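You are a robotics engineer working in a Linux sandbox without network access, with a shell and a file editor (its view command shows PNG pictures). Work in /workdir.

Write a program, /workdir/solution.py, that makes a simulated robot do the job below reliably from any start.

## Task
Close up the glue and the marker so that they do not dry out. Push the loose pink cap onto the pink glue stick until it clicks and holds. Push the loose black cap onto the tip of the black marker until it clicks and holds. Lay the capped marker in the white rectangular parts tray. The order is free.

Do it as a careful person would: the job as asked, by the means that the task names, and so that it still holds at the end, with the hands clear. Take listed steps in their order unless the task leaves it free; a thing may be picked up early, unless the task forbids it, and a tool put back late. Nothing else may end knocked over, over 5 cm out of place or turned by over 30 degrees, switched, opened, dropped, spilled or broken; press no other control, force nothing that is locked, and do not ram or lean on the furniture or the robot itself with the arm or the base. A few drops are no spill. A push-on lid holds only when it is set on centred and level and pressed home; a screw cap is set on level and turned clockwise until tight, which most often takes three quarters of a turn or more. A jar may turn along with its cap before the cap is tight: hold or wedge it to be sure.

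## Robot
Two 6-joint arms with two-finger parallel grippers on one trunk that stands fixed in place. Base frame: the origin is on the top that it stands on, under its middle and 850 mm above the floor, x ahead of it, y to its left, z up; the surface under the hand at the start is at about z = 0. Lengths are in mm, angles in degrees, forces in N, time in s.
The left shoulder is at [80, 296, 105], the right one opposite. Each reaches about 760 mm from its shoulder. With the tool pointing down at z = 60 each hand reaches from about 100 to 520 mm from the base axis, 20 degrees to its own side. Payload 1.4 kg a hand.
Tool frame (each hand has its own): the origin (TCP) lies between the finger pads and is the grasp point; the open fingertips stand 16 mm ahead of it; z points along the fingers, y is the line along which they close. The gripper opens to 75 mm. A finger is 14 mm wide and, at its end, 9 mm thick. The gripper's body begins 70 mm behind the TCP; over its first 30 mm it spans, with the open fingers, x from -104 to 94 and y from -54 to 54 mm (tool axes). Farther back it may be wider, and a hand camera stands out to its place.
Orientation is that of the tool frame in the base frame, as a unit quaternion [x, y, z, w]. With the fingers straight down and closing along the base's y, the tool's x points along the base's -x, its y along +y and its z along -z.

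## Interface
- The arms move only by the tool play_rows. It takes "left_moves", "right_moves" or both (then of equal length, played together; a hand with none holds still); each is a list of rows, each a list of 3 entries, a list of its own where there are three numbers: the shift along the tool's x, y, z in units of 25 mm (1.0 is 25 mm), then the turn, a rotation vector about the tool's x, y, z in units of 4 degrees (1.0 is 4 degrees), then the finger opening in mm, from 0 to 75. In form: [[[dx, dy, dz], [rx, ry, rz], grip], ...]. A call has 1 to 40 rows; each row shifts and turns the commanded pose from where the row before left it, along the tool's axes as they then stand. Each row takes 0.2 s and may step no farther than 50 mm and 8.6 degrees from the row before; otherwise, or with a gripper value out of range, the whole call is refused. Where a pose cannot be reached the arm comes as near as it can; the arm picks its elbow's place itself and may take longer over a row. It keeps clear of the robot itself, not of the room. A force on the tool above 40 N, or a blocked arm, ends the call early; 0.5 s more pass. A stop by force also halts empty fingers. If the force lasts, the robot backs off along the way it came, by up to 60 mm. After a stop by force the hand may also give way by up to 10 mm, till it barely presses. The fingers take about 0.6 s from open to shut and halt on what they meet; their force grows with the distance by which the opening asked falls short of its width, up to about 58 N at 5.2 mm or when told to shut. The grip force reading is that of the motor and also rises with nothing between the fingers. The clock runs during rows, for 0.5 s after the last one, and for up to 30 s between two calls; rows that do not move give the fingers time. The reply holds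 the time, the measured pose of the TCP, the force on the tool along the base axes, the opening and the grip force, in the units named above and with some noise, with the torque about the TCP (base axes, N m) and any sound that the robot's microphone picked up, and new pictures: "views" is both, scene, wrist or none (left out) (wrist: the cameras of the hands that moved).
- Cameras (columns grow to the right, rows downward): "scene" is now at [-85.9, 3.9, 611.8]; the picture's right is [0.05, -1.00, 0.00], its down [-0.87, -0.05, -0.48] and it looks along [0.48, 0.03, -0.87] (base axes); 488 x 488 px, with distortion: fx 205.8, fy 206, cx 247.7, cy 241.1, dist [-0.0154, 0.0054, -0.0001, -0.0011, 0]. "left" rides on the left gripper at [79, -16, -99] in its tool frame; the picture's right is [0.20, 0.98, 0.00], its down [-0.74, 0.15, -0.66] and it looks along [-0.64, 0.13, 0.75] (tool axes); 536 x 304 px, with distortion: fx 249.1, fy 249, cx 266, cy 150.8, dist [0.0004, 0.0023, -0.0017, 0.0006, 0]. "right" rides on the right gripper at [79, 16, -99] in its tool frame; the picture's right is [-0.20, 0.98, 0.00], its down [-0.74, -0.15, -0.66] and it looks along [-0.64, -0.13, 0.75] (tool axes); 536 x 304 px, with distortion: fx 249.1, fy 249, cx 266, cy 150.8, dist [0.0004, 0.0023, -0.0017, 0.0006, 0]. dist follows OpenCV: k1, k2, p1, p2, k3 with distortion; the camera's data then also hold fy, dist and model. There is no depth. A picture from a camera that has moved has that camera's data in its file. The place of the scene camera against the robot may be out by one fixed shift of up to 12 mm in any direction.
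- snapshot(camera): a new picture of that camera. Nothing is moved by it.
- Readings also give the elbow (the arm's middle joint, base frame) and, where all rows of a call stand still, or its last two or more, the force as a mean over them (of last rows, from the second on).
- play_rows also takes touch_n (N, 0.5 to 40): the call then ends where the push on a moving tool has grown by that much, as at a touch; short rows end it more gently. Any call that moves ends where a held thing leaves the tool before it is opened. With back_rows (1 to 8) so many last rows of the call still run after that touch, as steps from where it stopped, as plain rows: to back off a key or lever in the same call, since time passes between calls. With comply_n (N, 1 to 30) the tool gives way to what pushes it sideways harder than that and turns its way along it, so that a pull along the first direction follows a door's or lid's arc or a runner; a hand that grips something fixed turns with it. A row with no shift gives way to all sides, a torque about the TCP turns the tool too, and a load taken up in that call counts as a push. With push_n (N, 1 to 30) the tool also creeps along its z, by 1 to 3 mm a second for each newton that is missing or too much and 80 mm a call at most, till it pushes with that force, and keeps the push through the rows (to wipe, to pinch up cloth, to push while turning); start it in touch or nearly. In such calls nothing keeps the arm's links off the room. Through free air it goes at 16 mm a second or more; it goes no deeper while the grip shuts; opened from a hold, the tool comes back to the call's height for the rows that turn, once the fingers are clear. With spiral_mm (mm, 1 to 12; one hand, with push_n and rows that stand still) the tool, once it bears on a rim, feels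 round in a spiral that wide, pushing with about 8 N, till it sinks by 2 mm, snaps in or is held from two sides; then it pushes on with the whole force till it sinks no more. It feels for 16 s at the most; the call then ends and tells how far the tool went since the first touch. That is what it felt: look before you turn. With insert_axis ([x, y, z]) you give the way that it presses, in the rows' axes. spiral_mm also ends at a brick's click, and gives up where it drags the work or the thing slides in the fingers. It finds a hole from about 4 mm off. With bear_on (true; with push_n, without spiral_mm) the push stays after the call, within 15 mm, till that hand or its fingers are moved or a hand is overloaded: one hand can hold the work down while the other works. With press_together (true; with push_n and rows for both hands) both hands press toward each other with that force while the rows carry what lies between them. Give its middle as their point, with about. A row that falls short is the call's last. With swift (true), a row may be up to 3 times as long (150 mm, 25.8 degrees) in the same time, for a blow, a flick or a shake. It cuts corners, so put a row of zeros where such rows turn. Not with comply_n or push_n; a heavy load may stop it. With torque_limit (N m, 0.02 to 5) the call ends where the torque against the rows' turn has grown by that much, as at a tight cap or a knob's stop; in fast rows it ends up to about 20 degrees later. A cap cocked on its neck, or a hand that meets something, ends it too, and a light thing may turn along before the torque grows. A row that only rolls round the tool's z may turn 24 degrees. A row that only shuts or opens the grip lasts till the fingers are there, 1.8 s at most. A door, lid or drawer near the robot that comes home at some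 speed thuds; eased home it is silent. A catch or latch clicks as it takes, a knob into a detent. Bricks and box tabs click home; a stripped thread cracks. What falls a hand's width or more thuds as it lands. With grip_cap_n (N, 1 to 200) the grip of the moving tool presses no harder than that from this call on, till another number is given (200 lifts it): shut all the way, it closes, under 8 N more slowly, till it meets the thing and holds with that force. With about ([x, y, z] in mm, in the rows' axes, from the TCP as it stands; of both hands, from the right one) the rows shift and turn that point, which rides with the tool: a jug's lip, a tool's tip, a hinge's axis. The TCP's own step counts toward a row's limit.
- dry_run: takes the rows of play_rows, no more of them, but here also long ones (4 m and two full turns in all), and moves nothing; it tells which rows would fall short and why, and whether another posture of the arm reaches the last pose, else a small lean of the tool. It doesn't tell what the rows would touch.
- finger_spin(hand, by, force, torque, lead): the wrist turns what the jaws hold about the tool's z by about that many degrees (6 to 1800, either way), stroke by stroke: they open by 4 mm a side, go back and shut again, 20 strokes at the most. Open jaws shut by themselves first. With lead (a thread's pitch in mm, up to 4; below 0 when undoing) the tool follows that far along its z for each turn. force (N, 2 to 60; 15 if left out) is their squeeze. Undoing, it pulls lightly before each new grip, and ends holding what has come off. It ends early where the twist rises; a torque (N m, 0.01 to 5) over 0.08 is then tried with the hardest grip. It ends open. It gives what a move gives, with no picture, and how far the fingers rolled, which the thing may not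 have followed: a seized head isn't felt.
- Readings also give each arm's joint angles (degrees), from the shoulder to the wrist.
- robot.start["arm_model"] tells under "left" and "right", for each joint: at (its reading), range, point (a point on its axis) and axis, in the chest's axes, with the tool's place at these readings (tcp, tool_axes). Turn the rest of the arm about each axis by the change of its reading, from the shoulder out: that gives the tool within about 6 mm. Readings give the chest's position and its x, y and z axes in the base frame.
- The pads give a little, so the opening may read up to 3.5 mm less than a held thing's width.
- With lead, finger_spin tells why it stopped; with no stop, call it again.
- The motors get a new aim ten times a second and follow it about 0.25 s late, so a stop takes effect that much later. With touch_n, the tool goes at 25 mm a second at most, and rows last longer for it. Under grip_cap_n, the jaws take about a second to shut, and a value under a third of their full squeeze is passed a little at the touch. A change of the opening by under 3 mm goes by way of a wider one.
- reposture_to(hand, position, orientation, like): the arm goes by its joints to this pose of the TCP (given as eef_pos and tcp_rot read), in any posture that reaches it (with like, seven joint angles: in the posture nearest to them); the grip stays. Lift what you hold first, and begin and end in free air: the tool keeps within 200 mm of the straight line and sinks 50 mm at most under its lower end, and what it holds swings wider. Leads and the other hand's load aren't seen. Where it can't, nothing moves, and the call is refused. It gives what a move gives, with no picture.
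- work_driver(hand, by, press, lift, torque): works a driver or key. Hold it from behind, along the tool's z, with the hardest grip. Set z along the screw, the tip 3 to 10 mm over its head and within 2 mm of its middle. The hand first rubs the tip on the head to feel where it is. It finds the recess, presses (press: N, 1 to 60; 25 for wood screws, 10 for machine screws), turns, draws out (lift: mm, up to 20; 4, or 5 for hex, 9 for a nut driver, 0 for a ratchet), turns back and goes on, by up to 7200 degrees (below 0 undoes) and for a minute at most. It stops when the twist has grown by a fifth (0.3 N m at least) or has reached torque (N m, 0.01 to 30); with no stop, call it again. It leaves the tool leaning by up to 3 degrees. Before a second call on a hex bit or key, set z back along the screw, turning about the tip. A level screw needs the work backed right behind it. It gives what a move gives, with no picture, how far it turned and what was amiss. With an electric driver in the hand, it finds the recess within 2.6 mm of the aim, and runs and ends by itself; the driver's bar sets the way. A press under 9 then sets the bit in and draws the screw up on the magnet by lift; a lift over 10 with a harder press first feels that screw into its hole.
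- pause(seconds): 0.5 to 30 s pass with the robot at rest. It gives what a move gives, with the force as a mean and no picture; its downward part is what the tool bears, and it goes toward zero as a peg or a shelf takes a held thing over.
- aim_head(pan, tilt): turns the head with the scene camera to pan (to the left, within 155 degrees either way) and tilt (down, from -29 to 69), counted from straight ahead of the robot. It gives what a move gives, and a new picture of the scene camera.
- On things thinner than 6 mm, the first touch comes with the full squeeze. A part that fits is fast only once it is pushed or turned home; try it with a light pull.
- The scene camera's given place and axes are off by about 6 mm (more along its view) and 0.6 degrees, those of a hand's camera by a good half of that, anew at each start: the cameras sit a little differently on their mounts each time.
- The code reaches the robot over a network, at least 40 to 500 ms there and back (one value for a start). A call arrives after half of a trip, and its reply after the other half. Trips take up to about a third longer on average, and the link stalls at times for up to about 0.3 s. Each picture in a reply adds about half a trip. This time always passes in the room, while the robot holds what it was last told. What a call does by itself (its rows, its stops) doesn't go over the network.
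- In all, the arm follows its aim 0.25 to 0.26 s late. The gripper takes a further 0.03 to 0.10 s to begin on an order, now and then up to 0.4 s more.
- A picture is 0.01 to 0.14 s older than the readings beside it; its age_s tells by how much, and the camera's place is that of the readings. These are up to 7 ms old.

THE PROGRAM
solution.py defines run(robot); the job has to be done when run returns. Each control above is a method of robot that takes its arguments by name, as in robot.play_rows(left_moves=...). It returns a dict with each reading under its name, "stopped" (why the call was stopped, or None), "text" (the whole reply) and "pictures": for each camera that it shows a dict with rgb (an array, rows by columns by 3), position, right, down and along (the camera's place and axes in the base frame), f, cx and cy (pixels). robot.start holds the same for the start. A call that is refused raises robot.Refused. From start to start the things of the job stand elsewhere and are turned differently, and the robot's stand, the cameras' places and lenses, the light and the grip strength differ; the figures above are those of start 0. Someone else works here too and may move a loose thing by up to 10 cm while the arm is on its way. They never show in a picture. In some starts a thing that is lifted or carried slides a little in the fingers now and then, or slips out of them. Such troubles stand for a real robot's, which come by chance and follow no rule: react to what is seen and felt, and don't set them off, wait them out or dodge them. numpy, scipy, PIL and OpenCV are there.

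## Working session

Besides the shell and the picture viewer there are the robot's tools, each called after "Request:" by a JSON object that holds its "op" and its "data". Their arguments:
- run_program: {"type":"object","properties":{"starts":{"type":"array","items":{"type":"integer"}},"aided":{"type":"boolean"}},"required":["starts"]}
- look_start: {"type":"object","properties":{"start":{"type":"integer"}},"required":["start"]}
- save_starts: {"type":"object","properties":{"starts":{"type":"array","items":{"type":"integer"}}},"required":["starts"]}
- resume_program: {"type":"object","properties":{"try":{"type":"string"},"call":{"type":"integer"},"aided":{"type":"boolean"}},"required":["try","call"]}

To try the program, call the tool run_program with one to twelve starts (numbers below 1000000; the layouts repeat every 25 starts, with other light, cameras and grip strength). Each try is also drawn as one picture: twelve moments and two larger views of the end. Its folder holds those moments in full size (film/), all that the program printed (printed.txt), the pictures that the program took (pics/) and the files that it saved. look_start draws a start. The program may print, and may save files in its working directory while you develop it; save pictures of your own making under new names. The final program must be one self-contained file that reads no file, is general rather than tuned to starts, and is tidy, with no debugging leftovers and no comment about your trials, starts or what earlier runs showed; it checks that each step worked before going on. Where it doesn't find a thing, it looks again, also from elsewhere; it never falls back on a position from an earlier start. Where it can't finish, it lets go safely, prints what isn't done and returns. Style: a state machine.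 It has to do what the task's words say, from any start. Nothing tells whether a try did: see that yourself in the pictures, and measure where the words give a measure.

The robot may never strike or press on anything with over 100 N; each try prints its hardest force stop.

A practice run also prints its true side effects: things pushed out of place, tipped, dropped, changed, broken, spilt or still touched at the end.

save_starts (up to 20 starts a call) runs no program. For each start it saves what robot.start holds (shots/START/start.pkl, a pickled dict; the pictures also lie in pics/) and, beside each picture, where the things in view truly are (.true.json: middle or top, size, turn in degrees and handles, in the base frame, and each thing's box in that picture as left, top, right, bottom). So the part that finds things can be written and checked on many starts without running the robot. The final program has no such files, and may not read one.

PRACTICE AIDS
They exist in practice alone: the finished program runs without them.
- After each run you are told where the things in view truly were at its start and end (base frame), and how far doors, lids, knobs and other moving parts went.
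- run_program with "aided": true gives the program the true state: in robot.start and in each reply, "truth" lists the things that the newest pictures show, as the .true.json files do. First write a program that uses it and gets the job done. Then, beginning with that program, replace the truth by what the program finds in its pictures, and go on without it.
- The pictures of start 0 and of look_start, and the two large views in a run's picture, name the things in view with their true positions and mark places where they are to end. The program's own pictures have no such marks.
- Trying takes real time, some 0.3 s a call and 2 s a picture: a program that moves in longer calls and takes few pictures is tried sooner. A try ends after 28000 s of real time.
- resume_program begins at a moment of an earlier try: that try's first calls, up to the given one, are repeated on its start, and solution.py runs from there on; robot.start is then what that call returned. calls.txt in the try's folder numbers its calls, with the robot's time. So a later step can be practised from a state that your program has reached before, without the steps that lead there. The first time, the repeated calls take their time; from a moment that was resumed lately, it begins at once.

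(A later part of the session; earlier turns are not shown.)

Request:
{"op": "run_program", "data": {"starts": [27,28,29,30,31,32], "aided": true}}

```text
start 27: the program ran to its end; ended at 1210 s after 493 calls; force stops 2, the hardest at 49 N; side effects: glue stick tipped; glue stick was pushed out of place; marker is still touched; marker/cap is still touched; picture: runs/026_start27/film.png
truly, at the start (base frame, mm): glue stick middle [291.0, 39.0, 44.0], turned 74.0 degrees; marker middle [290.0, 129.0, 8.0], turned 0.0 degrees; piece tray top [497.0, 194.0, 4.0], turned -6.0 degrees; marker cap middle [320.0, 191.0, 18.0], turned -90.0 degrees; coffee spoon middle [445.0, 343.0, 93.0], turned -111.0 degrees; suction tool middle [525.0, -358.0, 60.0], turned -152.0 degrees; puzzle tray middle [497.0, 194.0, 6.0], turned -6.0 degrees; cup lid middle [457.0, 390.0, 120.0], turned -100.0 degrees; stepped puzzle piece middle [411.0, -162.0, 3.0], turned -174.0 degrees; lid stopper middle [438.0, 398.0, 132.0], turned to 0.0 degrees (shut 0.0, open 80.0); cup middle [452.0, 382.0, 76.0], turned -100.0 degrees; cup pallet middle [250.0, -355.0, 25.0], turned -90.0 degrees; puzzle tile middle [435.0, -109.0, 3.0], turned -84.0 degrees; lid stopper middle [555.0, 379.0, 132.0], turned to 0.0 degrees (shut 0.0, open 80.0); glue cap middle [270.0, -140.0, 19.0], turned -90.0 degrees; coffee spoon middle [596.0, 352.0, 93.0], turned -67.0 degrees
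truly, at the end (base frame, mm): glue stick middle [359.0, 32.0, 13.0], turned -121.0 degrees; marker middle [240.0, 333.0, 185.0], turned 84.0 degrees; piece tray top [497.0, 194.0, 4.0], turned -6.0 degrees; marker cap middle [244.0, -133.0, 50.0], turned -158.0 degrees; glue cap middle [270.0, -140.0, 19.0], turned -90.0 degrees; L-shaped puzzle piece middle [399.0, -64.0, 3.0], turned -172.0 degrees; stepped puzzle piece middle [411.0, -162.0, 3.0], turned -174.0 degrees; puzzle tile middle [435.0, -109.0, 3.0], turned -84.0 degrees; cup pallet middle [250.0, -355.0, 25.0], turned -90.0 degrees; coffee spoon middle [445.0, 343.0, 93.0], turned -111.0 degrees; lid stopper middle [438.0, 398.0, 132.0], turned to 0.0 degrees (shut 0.0, open 80.0); cup lid middle [457.0, 390.0, 120.0], turned -100.0 degrees; cup middle [452.0, 382.0, 76.0], turned -100.0 degrees; cup lid middle [451.0, 494.0, 120.0], turned 141.0 degrees; lid stopper middle [460.0, 513.0, 132.0], turned to 0.0 degrees (shut 0.0, open 80.0); cup middle [446.0, 502.0, 76.0], turned 141.0 degrees
truly, parts that move: lid stopper turns from 0 (shut) to 80 (open) degrees: 0 at the start, 0 to 0 on the way, 0 at the end; lid stopper turns from 0 (shut) to 80 (open) degrees: 0 at the start, 0 to 0 on the way, 0 at the end; lid stopper turns from 0 (shut) to 80 (open) degrees: 0 at the start, 0 to 0 on the way, 0 at the end; lid stopper turns from 0 (shut) to 80 (open) degrees: 0 at the start, 0 to 0 on the way, 0 at the end
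.  -3. 136.] | MEET: the black cap is not in the right hand | PICK: a move ended early (stopped in row 3 (r | PICK: a move ended early (stopped in row 4 (r | EXAMINE: the black cap is not where it was ex | EXAMINE: the black cap is not where it was ex | PICK: the black cap is not where it was expec | EXAMINE: the black cap is not where it was ex | PICK: a move ended early (out of reach) | end TIME

start 28: the program ran to its end; ended at 364 s after 188 calls; force stops 0; side effects: none; picture: runs/026_start28/film.png
truly, at the start (base frame, mm): glue stick middle [282.0, -82.0, 44.0], turned 154.0 degrees; marker middle [290.0, 79.0, 8.0], turned 0.0 degrees; piece tray top [541.0, 150.0, 4.0], turned 26.0 degrees; cup lid middle [457.0, 340.0, 120.0], turned -100.0 degrees; lid stopper middle [438.0, 348.0, 132.0], turned to 0.0 degrees (shut 0.0, open 80.0); cup middle [452.0, 332.0, 76.0], turned -100.0 degrees; stepped puzzle piece middle [411.0, -212.0, 3.0], turned -174.0 degrees; marker cap middle [320.0, 141.0, 18.0], turned -90.0 degrees; suction tool middle [525.0, -408.0, 60.0], turned -152.0 degrees; puzzle tile middle [435.0, -159.0, 3.0], turned -84.0 degrees; glue cap middle [270.0, -190.0, 19.0], turned -90.0 degrees; lid stopper middle [555.0, 329.0, 132.0], turned to 0.0 degrees (shut 0.0, open 80.0); cup pallet middle [250.0, -405.0, 25.0], turned -90.0 degrees; puzzle tray middle [541.0, 150.0, 6.0], turned 26.0 degrees; cup lid middle [570.0, 343.0, 120.0], turned -54.0 degrees; L-shaped puzzle piece middle [399.0, -114.0, 3.0], turned -172.0 degrees
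truly, at the end (base frame, mm): glue stick middle [282.0, -85.0, 44.0], turned 154.0 degrees; marker middle [544.0, 159.0, 12.0], turned 145.0 degrees; piece tray top [542.0, 150.0, 4.0], turned 27.0 degrees; cup pallet middle [250.0, -405.0, 25.0], turned -90.0 degrees; lid stopper middle [438.0, 348.0, 132.0], turned to 0.0 degrees (shut 0.0, open 80.0); coffee spoon middle [445.0, 293.0, 93.0], turned -111.0 degrees; cup lid middle [457.0, 340.0, 120.0], turned -100.0 degrees; cup middle [452.0, 332.0, 76.0], turned -100.0 degrees; cup lid middle [451.0, 444.0, 120.0], turned 141.0 degrees; glue cap middle [282.0, -85.0, 85.0], turned 5.0 degrees; lid stopper middle [460.0, 463.0, 132.0], turned to 0.0 degrees (shut 0.0, open 80.0); cup middle [446.0, 452.0, 76.0], turned 141.0 degrees; stepped puzzle piece middle [411.0, -212.0, 3.0], turned -174.0 degrees; puzzle tile middle [435.0, -159.0, 3.0], turned -84.0 degrees; L-shaped puzzle piece middle [399.0, -114.0, 3.0], turned -172.0 degrees; suction tool middle [525.0, -408.0, 60.0], turned -152.0 degrees
truly, parts that move: lid stopper turns from 0 (shut) to 80 (open) degrees: 0 at the start, 0 to 0 on the way, 0 at the end; lid stopper turns from 0 (shut) to 80 (open) degrees: 0 at the start, 0 to 0 on the way, 0 at the end; lid stopper turns from 0 (shut) to 80 (open) degrees: 0 at the start, 0 to 0 on the way, 0 at the end; lid stopper turns from 0 (shut) to 80 (open) degrees: 0 at the start, 0 to 0 on the way, 0 at the end
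events ['p'] | forced drop [ 245. -112.  148.] | MEET: the pink cap is not in the right hand | end DONE

start 29: the program ran to its end; ended at 421 s after 231 calls; force stops 0; side effects: none; picture: runs/026_start29/film.png
truly, at the start (base frame, mm): glue stick middle [159.0, 36.0, 44.0], turned -120.0 degrees; marker middle [290.0, 129.0, 8.0], turned 0.0 degrees; piece tray top [556.0, 65.0, 6.0], turned -156.0 degrees; coffee spoon middle [445.0, 343.0, 93.0], turned -111.0 degrees; marker cap middle [320.0, 191.0, 18.0], turned -90.0 degrees; suction tool middle [525.0, -358.0, 60.0], turned -152.0 degrees; cup lid middle [457.0, 390.0, 120.0], turned -100.0 degrees; lid stopper middle [438.0, 398.0, 132.0], turned to 0.0 degrees (shut 0.0, open 80.0); stepped puzzle piece middle [411.0, -162.0, 3.0], turned -174.0 degrees; cup middle [452.0, 382.0, 76.0], turned -100.0 degrees; cup pallet middle [250.0, -355.0, 25.0], turned -90.0 degrees; lid stopper middle [555.0, 379.0, 132.0], turned to 0.0 degrees (shut 0.0, open 80.0); puzzle tile middle [435.0, -109.0, 3.0], turned -84.0 degrees; glue cap middle [270.0, -140.0, 19.0], turned -90.0 degrees; coffee spoon middle [596.0, 352.0, 93.0], turned -67.0 degrees; cup lid middle [570.0, 393.0, 120.0], turned -54.0 degrees
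truly, at the end (base frame, mm): glue stick middle [159.0, 37.0, 44.0], turned -120.0 degrees; marker middle [558.0, 70.0, 14.0], turned -95.0 degrees; piece tray top [557.0, 64.0, 6.0], turned -156.0 degrees; cup pallet middle [250.0, -355.0, 25.0], turned -90.0 degrees; coffee spoon middle [445.0, 343.0, 93.0], turned -111.0 degrees; lid stopper middle [438.0, 398.0, 132.0], turned to 0.0 degrees (shut 0.0, open 80.0); cup lid middle [457.0, 390.0, 120.0], turned -100.0 degrees; cup middle [452.0, 382.0, 76.0], turned -100.0 degrees; cup lid middle [451.0, 494.0, 120.0], turned 141.0 degrees; stepped puzzle piece middle [411.0, -162.0, 3.0], turned -174.0 degrees; lid stopper middle [460.0, 513.0, 132.0], turned to 0.0 degrees (shut 0.0, open 80.0); glue cap middle [159.0, 37.0, 85.0], turned -50.0 degrees; suction tool middle [525.0, -358.0, 60.0], turned -152.0 degrees; lid stopper middle [555.0, 379.0, 132.0], turned to 0.0 degrees (shut 0.0, open 80.0); cup pallet middle [510.0, 444.0, 26.0], turned -90.0 degrees; puzzle tile middle [435.0, -109.0, 3.0], turned -84.0 degrees
truly, parts that move: lid stopper turns from 0 (shut) to 80 (open) degrees: 0 at the start, 0 to 0 on the way, 0 at the end; lid stopper turns from 0 (shut) to 80 (open) degrees: 0 at the start, 0 to 0 on the way, 0 at the end; lid stopper turns from 0 (shut) to 80 (open) degrees: 0 at the start, 0 to 0 on the way, 0 at the end; lid stopper turns from 0 (shut) to 80 (open) degrees: 0 at the start, 0 to 0 on the way, 0 at the end
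events ['c'] | PICK: a move ended early (stopped in row 3 (l | RECOVER: the marker is not in the left hand | PICK: a move ended early (stopped in row 7 (l | RECOVER: the marker is not in the left hand | forced drop [443.  -2. 118.] | LAY: the capped marker is not in the left han | end DONE

start 30: the program ran to its end; ended at 1201 s after 444 calls; force stops 0; side effects: glue stick tipped; glue stick was pushed out of place; picture: runs/026_start30/film.png
truly, at the start (base frame, mm): glue stick middle [182.0, -41.0, 44.0], turned -88.0 degrees; marker middle [290.0, 79.0, 8.0], turned 0.0 degrees; piece tray top [435.0, 108.0, 6.0], turned -142.0 degrees; cup lid middle [457.0, 340.0, 120.0], turned -100.0 degrees; lid stopper middle [438.0, 348.0, 132.0], turned to 0.0 degrees (shut 0.0, open 80.0); cup middle [452.0, 332.0, 76.0], turned -100.0 degrees; stepped puzzle piece middle [411.0, -212.0, 3.0], turned -174.0 degrees; marker cap middle [320.0, 141.0, 18.0], turned -90.0 degrees; puzzle tray middle [435.0, 108.0, 8.0], turned -142.0 degrees; suction tool middle [525.0, -408.0, 60.0], turned -152.0 degrees; puzzle tile middle [435.0, -159.0, 3.0], turned -84.0 degrees; lid stopper middle [555.0, 329.0, 132.0], turned to 0.0 degrees (shut 0.0, open 80.0); glue cap middle [270.0, -190.0, 19.0], turned -90.0 degrees; cup pallet middle [250.0, -405.0, 25.0], turned -90.0 degrees; cup lid middle [570.0, 343.0, 120.0], turned -54.0 degrees; cup middle [573.0, 334.0, 76.0], turned -54.0 degrees
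truly, at the end (base frame, mm): glue stick middle [186.0, -7.0, 13.0], turned -7.0 degrees; marker middle [440.0, 114.0, 14.0], turned -79.0 degrees; piece tray top [435.0, 108.0, 6.0], turned -142.0 degrees; glue cap middle [290.0, 43.0, 19.0], turned -128.0 degrees; marker cap middle [389.0, 107.0, 12.0], turned -82.0 degrees; coffee spoon middle [445.0, 293.0, 93.0], turned -111.0 degrees; L-shaped puzzle piece middle [399.0, -114.0, 3.0], turned -172.0 degrees; stepped puzzle piece middle [411.0, -212.0, 3.0], turned -174.0 degrees; lid stopper middle [438.0, 348.0, 132.0], turned to 0.0 degrees (shut 0.0, open 80.0); puzzle tile middle [435.0, -159.0, 3.0], turned -84.0 degrees; puzzle tray middle [435.0, 108.0, 8.0], turned -142.0 degrees; cup lid middle [457.0, 340.0, 120.0], turned -100.0 degrees; cup pallet middle [250.0, -405.0, 25.0], turned -90.0 degrees; cup middle [452.0, 332.0, 76.0], turned -100.0 degrees; cup lid middle [451.0, 444.0, 120.0], turned 141.0 degrees; coffee spoon middle [416.0, 477.0, 93.0], turned 128.0 degrees
truly, parts that move: lid stopper turns from 0 (shut) to 80 (open) degrees: 0 at the start, 0 to 0 on the way, 0 at the end; lid stopper turns from 0 (shut) to 80 (open) degrees: 0 at the start, 0 to 0 on the way, 0 at the end; lid stopper turns from 0 (shut) to 80 (open) degrees: 0 at the start, 0 to 0 on the way, 0 at the end; lid stopper turns from 0 (shut) to 80 (open) degrees: 0 at the start, 0 to 0 on the way, 0 at the end
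events ['t'] | forced topple | CHOOSE: the glue stick is nowhere to be seen | end TIME

start 31: the program ran to its end; ended at 617 s after 320 calls; force stops 0; side effects: none; picture: runs/026_start31/film.png
truly, at the start (base frame, mm): glue stick middle [303.0, -30.0, 44.0], turned -14.0 degrees; marker middle [290.0, 129.0, 8.0], turned 0.0 degrees; piece tray top [554.0, 145.0, 4.0], turned -100.0 degrees; coffee spoon middle [445.0, 343.0, 93.0], turned -111.0 degrees; marker cap middle [320.0, 191.0, 18.0], turned -90.0 degrees; suction tool middle [525.0, -358.0, 60.0], turned -152.0 degrees; cup lid middle [457.0, 390.0, 120.0], turned -100.0 degrees; stepped puzzle piece middle [411.0, -162.0, 3.0], turned -174.0 degrees; lid stopper middle [438.0, 398.0, 132.0], turned to 0.0 degrees (shut 0.0, open 80.0); cup middle [452.0, 382.0, 76.0], turned -100.0 degrees; cup pallet middle [250.0, -355.0, 25.0], turned -90.0 degrees; puzzle tray middle [554.0, 145.0, 6.0], turned -100.0 degrees; puzzle tile middle [435.0, -109.0, 3.0], turned -84.0 degrees; lid stopper middle [555.0, 379.0, 132.0], turned to 0.0 degrees (shut 0.0, open 80.0); glue cap middle [270.0, -140.0, 19.0], turned -90.0 degrees; coffee spoon middle [596.0, 352.0, 93.0], turned -67.0 degrees
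truly, at the end (base frame, mm): glue stick middle [303.0, -30.0, 44.0], turned -14.0 degrees; marker middle [558.0, 150.0, 13.0], turned 137.0 degrees; piece tray top [554.0, 145.0, 4.0], turned -100.0 degrees; cup pallet middle [250.0, -355.0, 25.0], turned -90.0 degrees; coffee spoon middle [445.0, 343.0, 93.0], turned -111.0 degrees; lid stopper middle [438.0, 398.0, 132.0], turned to 0.0 degrees (shut 0.0, open 80.0); cup lid middle [457.0, 390.0, 120.0], turned -100.0 degrees; cup middle [452.0, 382.0, 76.0], turned -100.0 degrees; coffee spoon middle [416.0, 527.0, 93.0], turned 128.0 degrees; cup lid middle [451.0, 494.0, 120.0], turned 141.0 degrees; stepped puzzle piece middle [411.0, -162.0, 3.0], turned -174.0 degrees; lid stopper middle [460.0, 513.0, 132.0], turned to 0.0 degrees (shut 0.0, open 80.0); cup middle [446.0, 502.0, 76.0], turned 141.0 degrees; glue cap middle [303.0, -30.0, 85.0], turned -3.0 degrees; suction tool middle [525.0, -358.0, 60.0], turned -152.0 degrees; lid stopper middle [555.0, 379.0, 132.0], turned to 0.0 degrees (shut 0.0, open 80.0)
truly, parts that move: lid stopper turns from 0 (shut) to 80 (open) degrees: 0 at the start, 0 to 0 on the way, 0 at the end; lid stopper turns from 0 (shut) to 80 (open) degrees: 0 at the start, 0 to 0 on the way, 0 at the end; lid stopper turns from 0 (shut) to 80 (open) degrees: 0 at the start, 0 to 0 on the way, 0 at the end; lid stopper turns from 0 (shut) to 80 (open) degrees: 0 at the start, 0 to 0 on the way, 0 at the end
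events ['b', 'p'] | forced drop [198.  50. 153.] | MEET: the black cap is not in the right hand | forced drop [272. -67. 146.] | MEET: the pink cap is not in the right hand | end DONE

start 32: the program ran to its end; ended at 407 s after 212 calls; force stops 0; side effects: none; picture: runs/026_start32/film.png
truly, at the start (base frame, mm): glue stick middle [201.0, 16.0, 44.0], turned -45.0 degrees; marker middle [290.0, 129.0, 8.0], turned 0.0 degrees; piece tray top [577.0, 163.0, 4.0], turned -173.0 degrees; coffee spoon middle [445.0, 343.0, 93.0], turned -111.0 degrees; marker cap middle [320.0, 191.0, 18.0], turned -90.0 degrees; suction tool middle [525.0, -358.0, 60.0], turned -152.0 degrees; cup lid middle [457.0, 390.0, 120.0], turned -100.0 degrees; stepped puzzle piece middle [411.0, -162.0, 3.0], turned -174.0 degrees; lid stopper middle [438.0, 398.0, 132.0], turned to 0.0 degrees (shut 0.0, open 80.0); cup pallet middle [250.0, -355.0, 25.0], turned -90.0 degrees; cup middle [452.0, 382.0, 76.0], turned -100.0 degrees; puzzle tile middle [435.0, -109.0, 3.0], turned -84.0 degrees; glue cap middle [270.0, -140.0, 19.0], turned -90.0 degrees; lid stopper middle [555.0, 379.0, 132.0], turned to 0.0 degrees (shut 0.0, open 80.0); puzzle tray middle [577.0, 163.0, 6.0], turned -173.0 degrees; coffee spoon middle [596.0, 352.0, 93.0], turned -67.0 degrees
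truly, at the end (base frame, mm): glue stick middle [200.0, 16.0, 44.0], turned -45.0 degrees; marker middle [583.0, 164.0, 12.0], turned 68.0 degrees; piece tray top [577.0, 163.0, 4.0], turned -173.0 degrees; cup pallet middle [250.0, -355.0, 25.0], turned -90.0 degrees; lid stopper middle [438.0, 398.0, 132.0], turned to 0.0 degrees (shut 0.0, open 80.0); coffee spoon middle [445.0, 343.0, 93.0], turned -111.0 degrees; cup lid middle [457.0, 390.0, 120.0], turned -100.0 degrees; cup middle [452.0, 382.0, 76.0], turned -100.0 degrees; cup lid middle [451.0, 494.0, 120.0], turned 141.0 degrees; lid stopper middle [460.0, 513.0, 132.0], turned to 0.0 degrees (shut 0.0, open 80.0); stepped puzzle piece middle [411.0, -162.0, 3.0], turned -174.0 degrees; suction tool middle [525.0, -358.0, 60.0], turned -152.0 degrees; glue cap middle [200.0, 16.0, 85.0], turned -91.0 degrees; lid stopper middle [555.0, 379.0, 132.0], turned to 0.0 degrees (shut 0.0, open 80.0); cup pallet middle [510.0, 444.0, 26.0], turned -90.0 degrees; puzzle tile middle [435.0, -109.0, 3.0], turned -84.0 degrees
truly, parts that move: lid stopper turns from 0 (shut) to 80 (open) degrees: 0 at the start, 0 to 0 on the way, 0 at the end; lid stopper turns from 0 (shut) to 80 (open) degrees: 0 at the start, 0 to 0 on the way, 0 at the end; lid stopper turns from 0 (shut) to 80 (open) degrees: 0 at the start, 0 to 0 on the way, 0 at the end; lid stopper turns from 0 (shut) to 80 (open) degrees: 0 at the start, 0 to 0 on the way, 0 at the end
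events ['c', 'm'] | MEET: the left hand has no free way | forced drop [432. 121. 117.] | LAY: the capped marker is not in the left han | LAY: a move ended early (out of reach) | LAY: a move ended early (stopped in row 4 (le | RECOVER: the capped marker is not in the left | end DONE
```

```bash
cd /workdir/dev; for s in 27 30 32; do echo "--- $s"; python tr.py 026 $s | cut -c1-300; done
```

```text
--- 27
 | events [b]
PREPARE <s bc0.98(328,197) pc0.98(281,-133) mk0.81(296,133 ax-0.0,1.0) gs0.75(297,44)> | plan [(0.85,mk,left),(1.0,bc,right)]
PICK #3 | plan [(1.0,bc,right)]
PICK #9
MEET | plan 0.68 [([273.,-50.,92.]),([177.,-56.,146.])] [29,102] | forced drop [208. -3. 136.] | ! 84.8 [thud] | !! bc is not in the right hand RECOVER <s bc0.98(215,175)>
EXAMINE | hollow 19 0.0 2.34 #19 | plan [(-7.49,bc,right)] | anyhow 0.82 bc right
PICK #25
SET_DOWN | plan 0.42 [254. 2. 25.] RECOVER <s bc0.98(294,-9)>
EXAMINE | hollow 35 35 2.56 | hollow 37 0.0 1.06 #37 | plan [(0.2,bc,right)] | anyhow 0.11 bc right
PICK | ! 251.6 row 3 (right hand): the force on the tool passed its limit at 49 N (the  | !! a move ended early (row 3 (right hand): the force on the tool passed its limi #39 RECOVER <s>
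EXAMINE | hollow 49 35 2.64 | hollow 51 0.0 1.13 #51 | plan [(0.2,bc,right)] | anyhow 0.08 bc right
PICK | ! 320.8 row 4 (right hand): the force on the tool passed its limit at 44 N (the  | !! a move ended early (row 4 (right hand): the force on the tool passed its limi #53 RECOVER <s>
EXAMINE | hollow 63 35 2.52 | hollow 65 0.0 1.27 #65 | plan [(0.6,bc,right)]
PICK #71
SET_DOWN | plan 0.74 [262. 2. 39.] RECOVER <s bc0.81(315,-31 ax0.8,0.6)>
EXAMINE | !! bc is not where it was expected #86 RECOVER <s>
EXAMINE | !! bc is not where it was expected #101 RECOVER <s>
EXAMINE | hollow 111 35 1.05 #111 | plan [(1.0,bc,right)]
PICK | !! bc is not where it was expected #118 RECOVER <s>
EXAMINE | hollow 128 0.0 3.0 #128 | plan [(-3.76,bc,right)] | anyhow 0.57 bc right
PICK #132
SET_DOWN | plan 0.3 [216. -80. 27.] RECOVER <s bc0.93(250,-95)>
EXAMINE | hollow 142 35 0 | hollow 144 0.0 1.32 #144 | plan [(0.64,bc,right)]
PICK #150
SET_DOWN | plan 0.6 [242. 83. 24.] RECOVER <s bc0.71(278,76)> <s> <s> <s> <l> <r>
EXAMINE | !! bc is not where it was expected #165 RECOVER <s> <s> <s> <s> <l> <r>
EXAMINE | hollow 175 0.0 1.13 #175 | plan [(0.69,bc,right)]
PICK #181
SET_DOWN | plan 0.78 [268. 44. 36.] RECOVER <s bc0.59(288,30)> <s>
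EXAMINE | hollow 191 0.0 1.42 #191 | plan [(0.33,bc,right)]
PICK | !! a move ended early (out of reach) RECOVER <s bc0.69(292,32 ax1.0,0.2)> <s> <s> <s> <l> <r gs0.77(336,110)>
EXAMINE | hollow 201 0.0 1.82 #201 | plan [(-3.43,bc,right)] | anyhow 0.5 bc right
PICK #208
SET_DOWN | plan 0.32 [ 222. -118. 24.] | end TIME
--- 30
 | events [t]
PREPARE <s pc0.98(269,-194) bc0.96(314,136) mk0.80(282,72 ax-0.0,1.0) gs0.70(178,-45)> | forced topple RECOVER <s> <s> <s> <s> <l gs0.44(346,95 ax0.6,-0.8)> <r> | plan [(0.76,mk,left),(0.21,bc,right)] | plan [(-1.92,mk,right),(0.29,bc,left)] | anyhow 0.29 bc left
PICK #3 | plan [(0.21,bc,right)] | anyhow 0.21 bc right
PICK #7
SET_DOWN | plan 1.0 [287. 39. 31.] RECOVER <s bc1.04(285,40)> <s> <s> <s> <l> <r bc1.10(282,45)>
EXAMINE | hollow 17 35 0.89 #17 | plan [(1.0,bc,right)]
PICK #22
MEET | plan 0.89 [([389.,11.,86.]),([292.,-17.,145.])] [31,91] #25 SLIDE_ON #31 PRESS | ! 355.6 [snap] #32
LAY | plan 0.95 [411. 106. 25.] | spare 7.8 #40 | !! gs is nowhere to be seen RECOVER <s CM0.91(429,109 ax-1.0,-0.2)> <s> <s> <s> <l gs0.46(427,89 ax1.0,0.1)> <r> | plan [(-1.55,gs,left),(1.0,pc,right)] | plan [(-2.14,gs,right),(1.0,pc,left)] | anyhow 0.01 gs right
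PICK #45 | plan [(-1.55,gs,left)] | anyhow -0.08 gs left
SET_DOWN | plan 1.0 [291. 37. 32.] RECOVER <s pc1.07(287,35)> <s> <s> <s> <l> <r>
EXAMINE | hollow 55 37 0.87 #55 | plan [(-1.56,gs,left),(1.0,pc,right)] | plan [(-2.17,gs,right),(1.0,pc,left)] | anyhow 0.01 gs right
PICK #59 | plan [(-1.56,gs,left)] | anyhow -0.09 gs left
SET_DOWN | plan 1.0 [286. 38. 31.] RECOVER <s> <s> <s> <s> <l> <r>
EXAMINE | hollow 69 37 0.93 #69 | plan [(-1.55,gs,left),(1.0,pc,right)] | plan [(-2.13,gs,right),(1.0,pc,left)] | anyhow 0.01 gs right
PICK #74 | plan [(-1.55,gs,left)] | anyhow -0.08 gs left
SET_DOWN | plan 1.0 [287. 41. 32.] RECOVER <s> <s> <s> <s> <l> <r>
EXAMINE | hollow 84 37 0.91 #84 | plan [(-1.56,gs,left),(1.0,pc,right)] | plan [(-2.18,gs,right),(1.0,pc,left)] | anyhow 0.01 gs right
PICK #89 | plan [(-1.56,gs,left)] | anyhow -0.09 gs left
SET_DOWN | plan 1.0 [285. 41. 31.] RECOVER <s> <s> <s> <s> <l> <r>
EXAMINE | hollow 99 37 0.91 #99 | plan [(-1.31,gs,left),(1.0,pc,right)] | plan [(-2.09,gs,right),(1.0,pc,left)] | anyhow -0.01 gs right
PICK #104 | plan [(-1.31,gs,left)] | anyhow -0.08 gs left
SET_DOWN | plan 1.0 [287. 37. 33.] RECOVER <s> <s> <s> | end TIME
--- 32
 | events [c,m]
PREPARE <s pc0.92(266,-122) bc0.90(319,206) gs0.73(196,32) mk0.67(285,144 ax0.0,1.0)> | plan [(0.93,mk,left),(1.0,bc,right)]
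PICK #3 | plan [(1.0,bc,right)]
PICK #15
MEET | plan 0.84 [([224.,131.,123.]),([140.,94.,190.])] [27,94] | !! the left hand has no free way RECOVER <s>
MEET | plan 0.84 [([287.,18.,89.]),([194.,7.,155.])] [27,94] #17 SLIDE_ON #23 PRESS | ! 136.6 [snap] #24
LAY | plan 0.91 [549. 169. 26.] | forced drop [432. 121. 117.] | !! CM is not in the left hand RECOVER <s CM0.70(425,157 ax-0.9,-0.3)> | plan [(0.96,CM,left)]
PICK #28
LAY | plan 0.91 [560. 175. 29.] | !! a move ended early (out of reach) #29 RECOVER <s>
LAY | plan 0.9 [559. 175. 28.] | ! 238.7 row 4 (left hand): the held thing left the tool; the commanded pose is n | !! a move ended early (row 4 (left hand): the held thing left the tool; the comm #35 RECOVER | !! CM is not in the left hand RECOVER <s CM0.53(542,175 ax-0.6,-0.8)> <s> | plan [(0.56,C
PICK #40
LAY | plan 0.82 [559. 178. 27.] | spare 8.2 #43 | plan [(1.0,pc,right)]
PICK #48
MEET | plan 0.99 [([175.,149.,147.]),([193.,32.,163.])] [33] #50 SLIDE_ON #55 PRESS | ! 389.4 [snap] #56 RECOVER <s CG0.90(198,32) CM0.79(569,180 ax-0.9,0.4)> | end DONE
```

```bash
cd /workdir; ls; ls dev dev/src runs | head -150; wc -l dev/src/*.py
```

```text
bak
dev
pics
runs
shots
solution.py
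src
start0
dev:
a2.py
base.py
bench.pkl
bench.py
build.py
cam.py
dbg.py
dims.py
drop.py
e1.py
e2.py
e3.py
e4.py
e5.py
e6.py
e7.py
e8.py
e9.py
e_tmp.py
ed.py
fb.py
fing.py
fing2.py
kin.py
lg.py
mkdrop.py
mont.py
rf.py
sim.py
t1.py
t10.py
t11.py
t12.py
t13.py
t14.py
t15.py
t2.py
t20.py
t21.py
t22.py
t23.py
t24.py
t25.py
t26.py
t27.py
t3.py
t30.py
t31.py
t32.py
t33.py
t34.py
t35.py
t36.py
t37.py
t38.py
t39.py
t4.py
t40.py
t41.py
t42.py
t43.py
t44.py
t45.py
t46.py
t47.py
t48.py
t49.py
t5.py
t6.py
t7.py
t8.py
t9.py
tools.py
tr.py
zf.py

runs:
003_start0
004_start2
005_start4
006_start13
006_start18
006_start4
006_start5
006_start6
006_start7
007_start3
008_start1
008_start8
009_start3
010_start3
011_start20
012_start20
015_start20
016_start0
016_start2
016_start20
016_start5
017_start0
017_start1
017_start2
017_start4
017_start6
017_start7
018_start0
018_start4
018_start6
018_start8
018_start9
019_start11
019_start15
019_start2
019_start6
020_start11
020_start15
020_start2
020_start6
021_start15
022_start30
022_start37
022_start44
022_start51
023_start10
023_start11
023_start12
023_start13
023_start14
023_start15
023_start4
023_start9
024_start10
024_start16
024_start17
024_start18
024_start19
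024_start20
024_start21
024_start9
025_start22
025_start23
025_start24
025_start25
025_start26
026_start27
026_start28
026_start29
026_start30
026_start31
026_start32ls: cannot access 'dev/src': No such file or directory
wc: 'dev/src/*.py': No such file or directory
```

```bash
cd /workdir/dev; cat src/80_job.py; cat build.py; cat dbg.py
```

```text
import sys, glob
files = sorted(glob.glob('/workdir/src/*.py')) + ['/workdir/dev/%s.py' % a for a in sys.argv[1:]]
open('/workdir/solution.py', 'w').write(''.join(open(f).read() for f in files).rstrip('\n') + '\n')

import pickle, time
np.set_printoptions(precision=2, suppress=True, linewidth=200)
def drawfit(F, v, s=2, size=(200, 170), gamma=0.8, label=''):
    view = F.views[v]; allp = []
    for (vv, t), (points, edges, normals, w) in F.found.items():
        if vv != v or not len(points): continue
        px = view.project(carry(F.placed[t].pose, points), F._eye(F.tools, v))
        good = (np.abs(((px-edges)*normals).sum(1)) < 1.1) & (w > .2)
        allp += list(zip(px, good))
    P = np.array([a[0] for a in allp]) if allp else np.array([[268, 152.]])
    c = ((P.min(0)+P.max(0))/2).clip(0, view.size)
    wh = np.array(size).astype(int)
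    o = np.round(c-wh/2).astype(int)
    im = cv2.copyMakeBorder((255*(view.rgb[..., ::-1]/255)**gamma).astype(np.uint8), 300, 300, 300, 300, 0)[o[1]+300:o[1]+300+wh[1], o[0]+300:o[0]+300+wh[0]]
    im = cv2.resize(im, None, fx=s, fy=s, interpolation=cv2.INTER_CUBIC)
    for p, g in allp:
        cv2.circle(im, tuple(int(round(a)) for a in (p-o+.5)*s-.5), 1, (0, 255, 0) if g else (255, 0, 0), -1)
    cv2.putText(im, label, (3, 14), 0, 0.5, (0, 255, 255), 1)
    return im
def truth(r, name):
    for th in r.get('truth', []):
        if th['name'] == name: return th
FITS = []
_fit_init = Fit.__init__
def _logged(self, views, things, doubt, errors, *a, **k):
    t0 = time.time()
    errors0 = {h: e.copy() for h, e in errors.items()}
    _fit_init(self, views, things, doubt, errors, *a, **k)
    n = len(FITS); FITS.append(0)
    print('  fit', n, [t.shape.name for t in things], doubt, ' '.join('%s%d:%.2f/%d' % (h[0], t, s, self.count[h, t]) for (h, t), s in self.support.items()),
          ' '.join('%s%s' % (h[0], e.round(1)) for h, e in self.errors.items()), '%.1fs' % (time.time()-t0))
    for v in range(len(views)):
        cv2.imwrite('fit%03d%s.png' % (n, views[v].hand[0]), drawfit(self, v, label='%d %s' % (n, views[v].hand)))
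    pickle.dump(dict(views=[dict(rgb=v.rgb.astype(np.uint8), f=v.focus[0], fy=v.focus[1], cx=v.centre[0], cy=v.centre[1], dist=v.dist, position=v.pose[:3, 3], right=v.pose[:3, 0], down=v.pose[:3, 1], along=v.pose[:3, 2], hand=v.hand, tool=v.tool, mount=v.mount, opening=v.opening) for v in views],
                     things=[(t.shape.name, t.pose, t.hand) for t in things], doubt=doubt, errors=errors0, out=[(t.shape.name, t.pose, t.hand) for t in self.things], out_errors=self.errors,
                     others=[(t.shape.name, t.pose, t.hand) for t in self.others]), open('fit%03d.pkl' % n, 'wb'))
Fit.__init__ = _logged
LOG = []; LIMIT = [1100]
_play = Rig.play
def _play_logged(self, paths, *a, **k):
    try: _play(self, paths, *a, **k)
    finally:
        r = {key: v for key, v in self.reply.items() if key != 'pictures'}
        LOG.append((r, {h: p.copy() for h, p in self.command.items()}, list(paths)))
        pickle.dump(LOG, open('log.pkl', 'wb'))
        extra = [l for l in r['text'].split('\n') if not l.startswith(('left', 'right', 'chest', 'head', 'time_s', 'stops so far', 'stopped in'))]
        if r['time_s'] > LIMIT[0]: raise SystemExit
        if extra or r['stopped']: print('  !', r['time_s'], r['stopped'], extra)
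Rig.play = _play_logged
import builtins
_lines = []
def print(*a):
    _lines.append(' '.join(str(x) for x in a)); open('trace.txt', 'a').write(_lines[-1] + '\n')
_run = run
def run(robot):
    try: _run(robot)
    except SystemExit: print('end TIME')
    finally:
        builtins.print(' | '.join(l[:45] for l in _lines if not l.startswith((' ', 'mount')) and not l.isupper())[-400:])cat: src/80_job.py: No such file or directory
```

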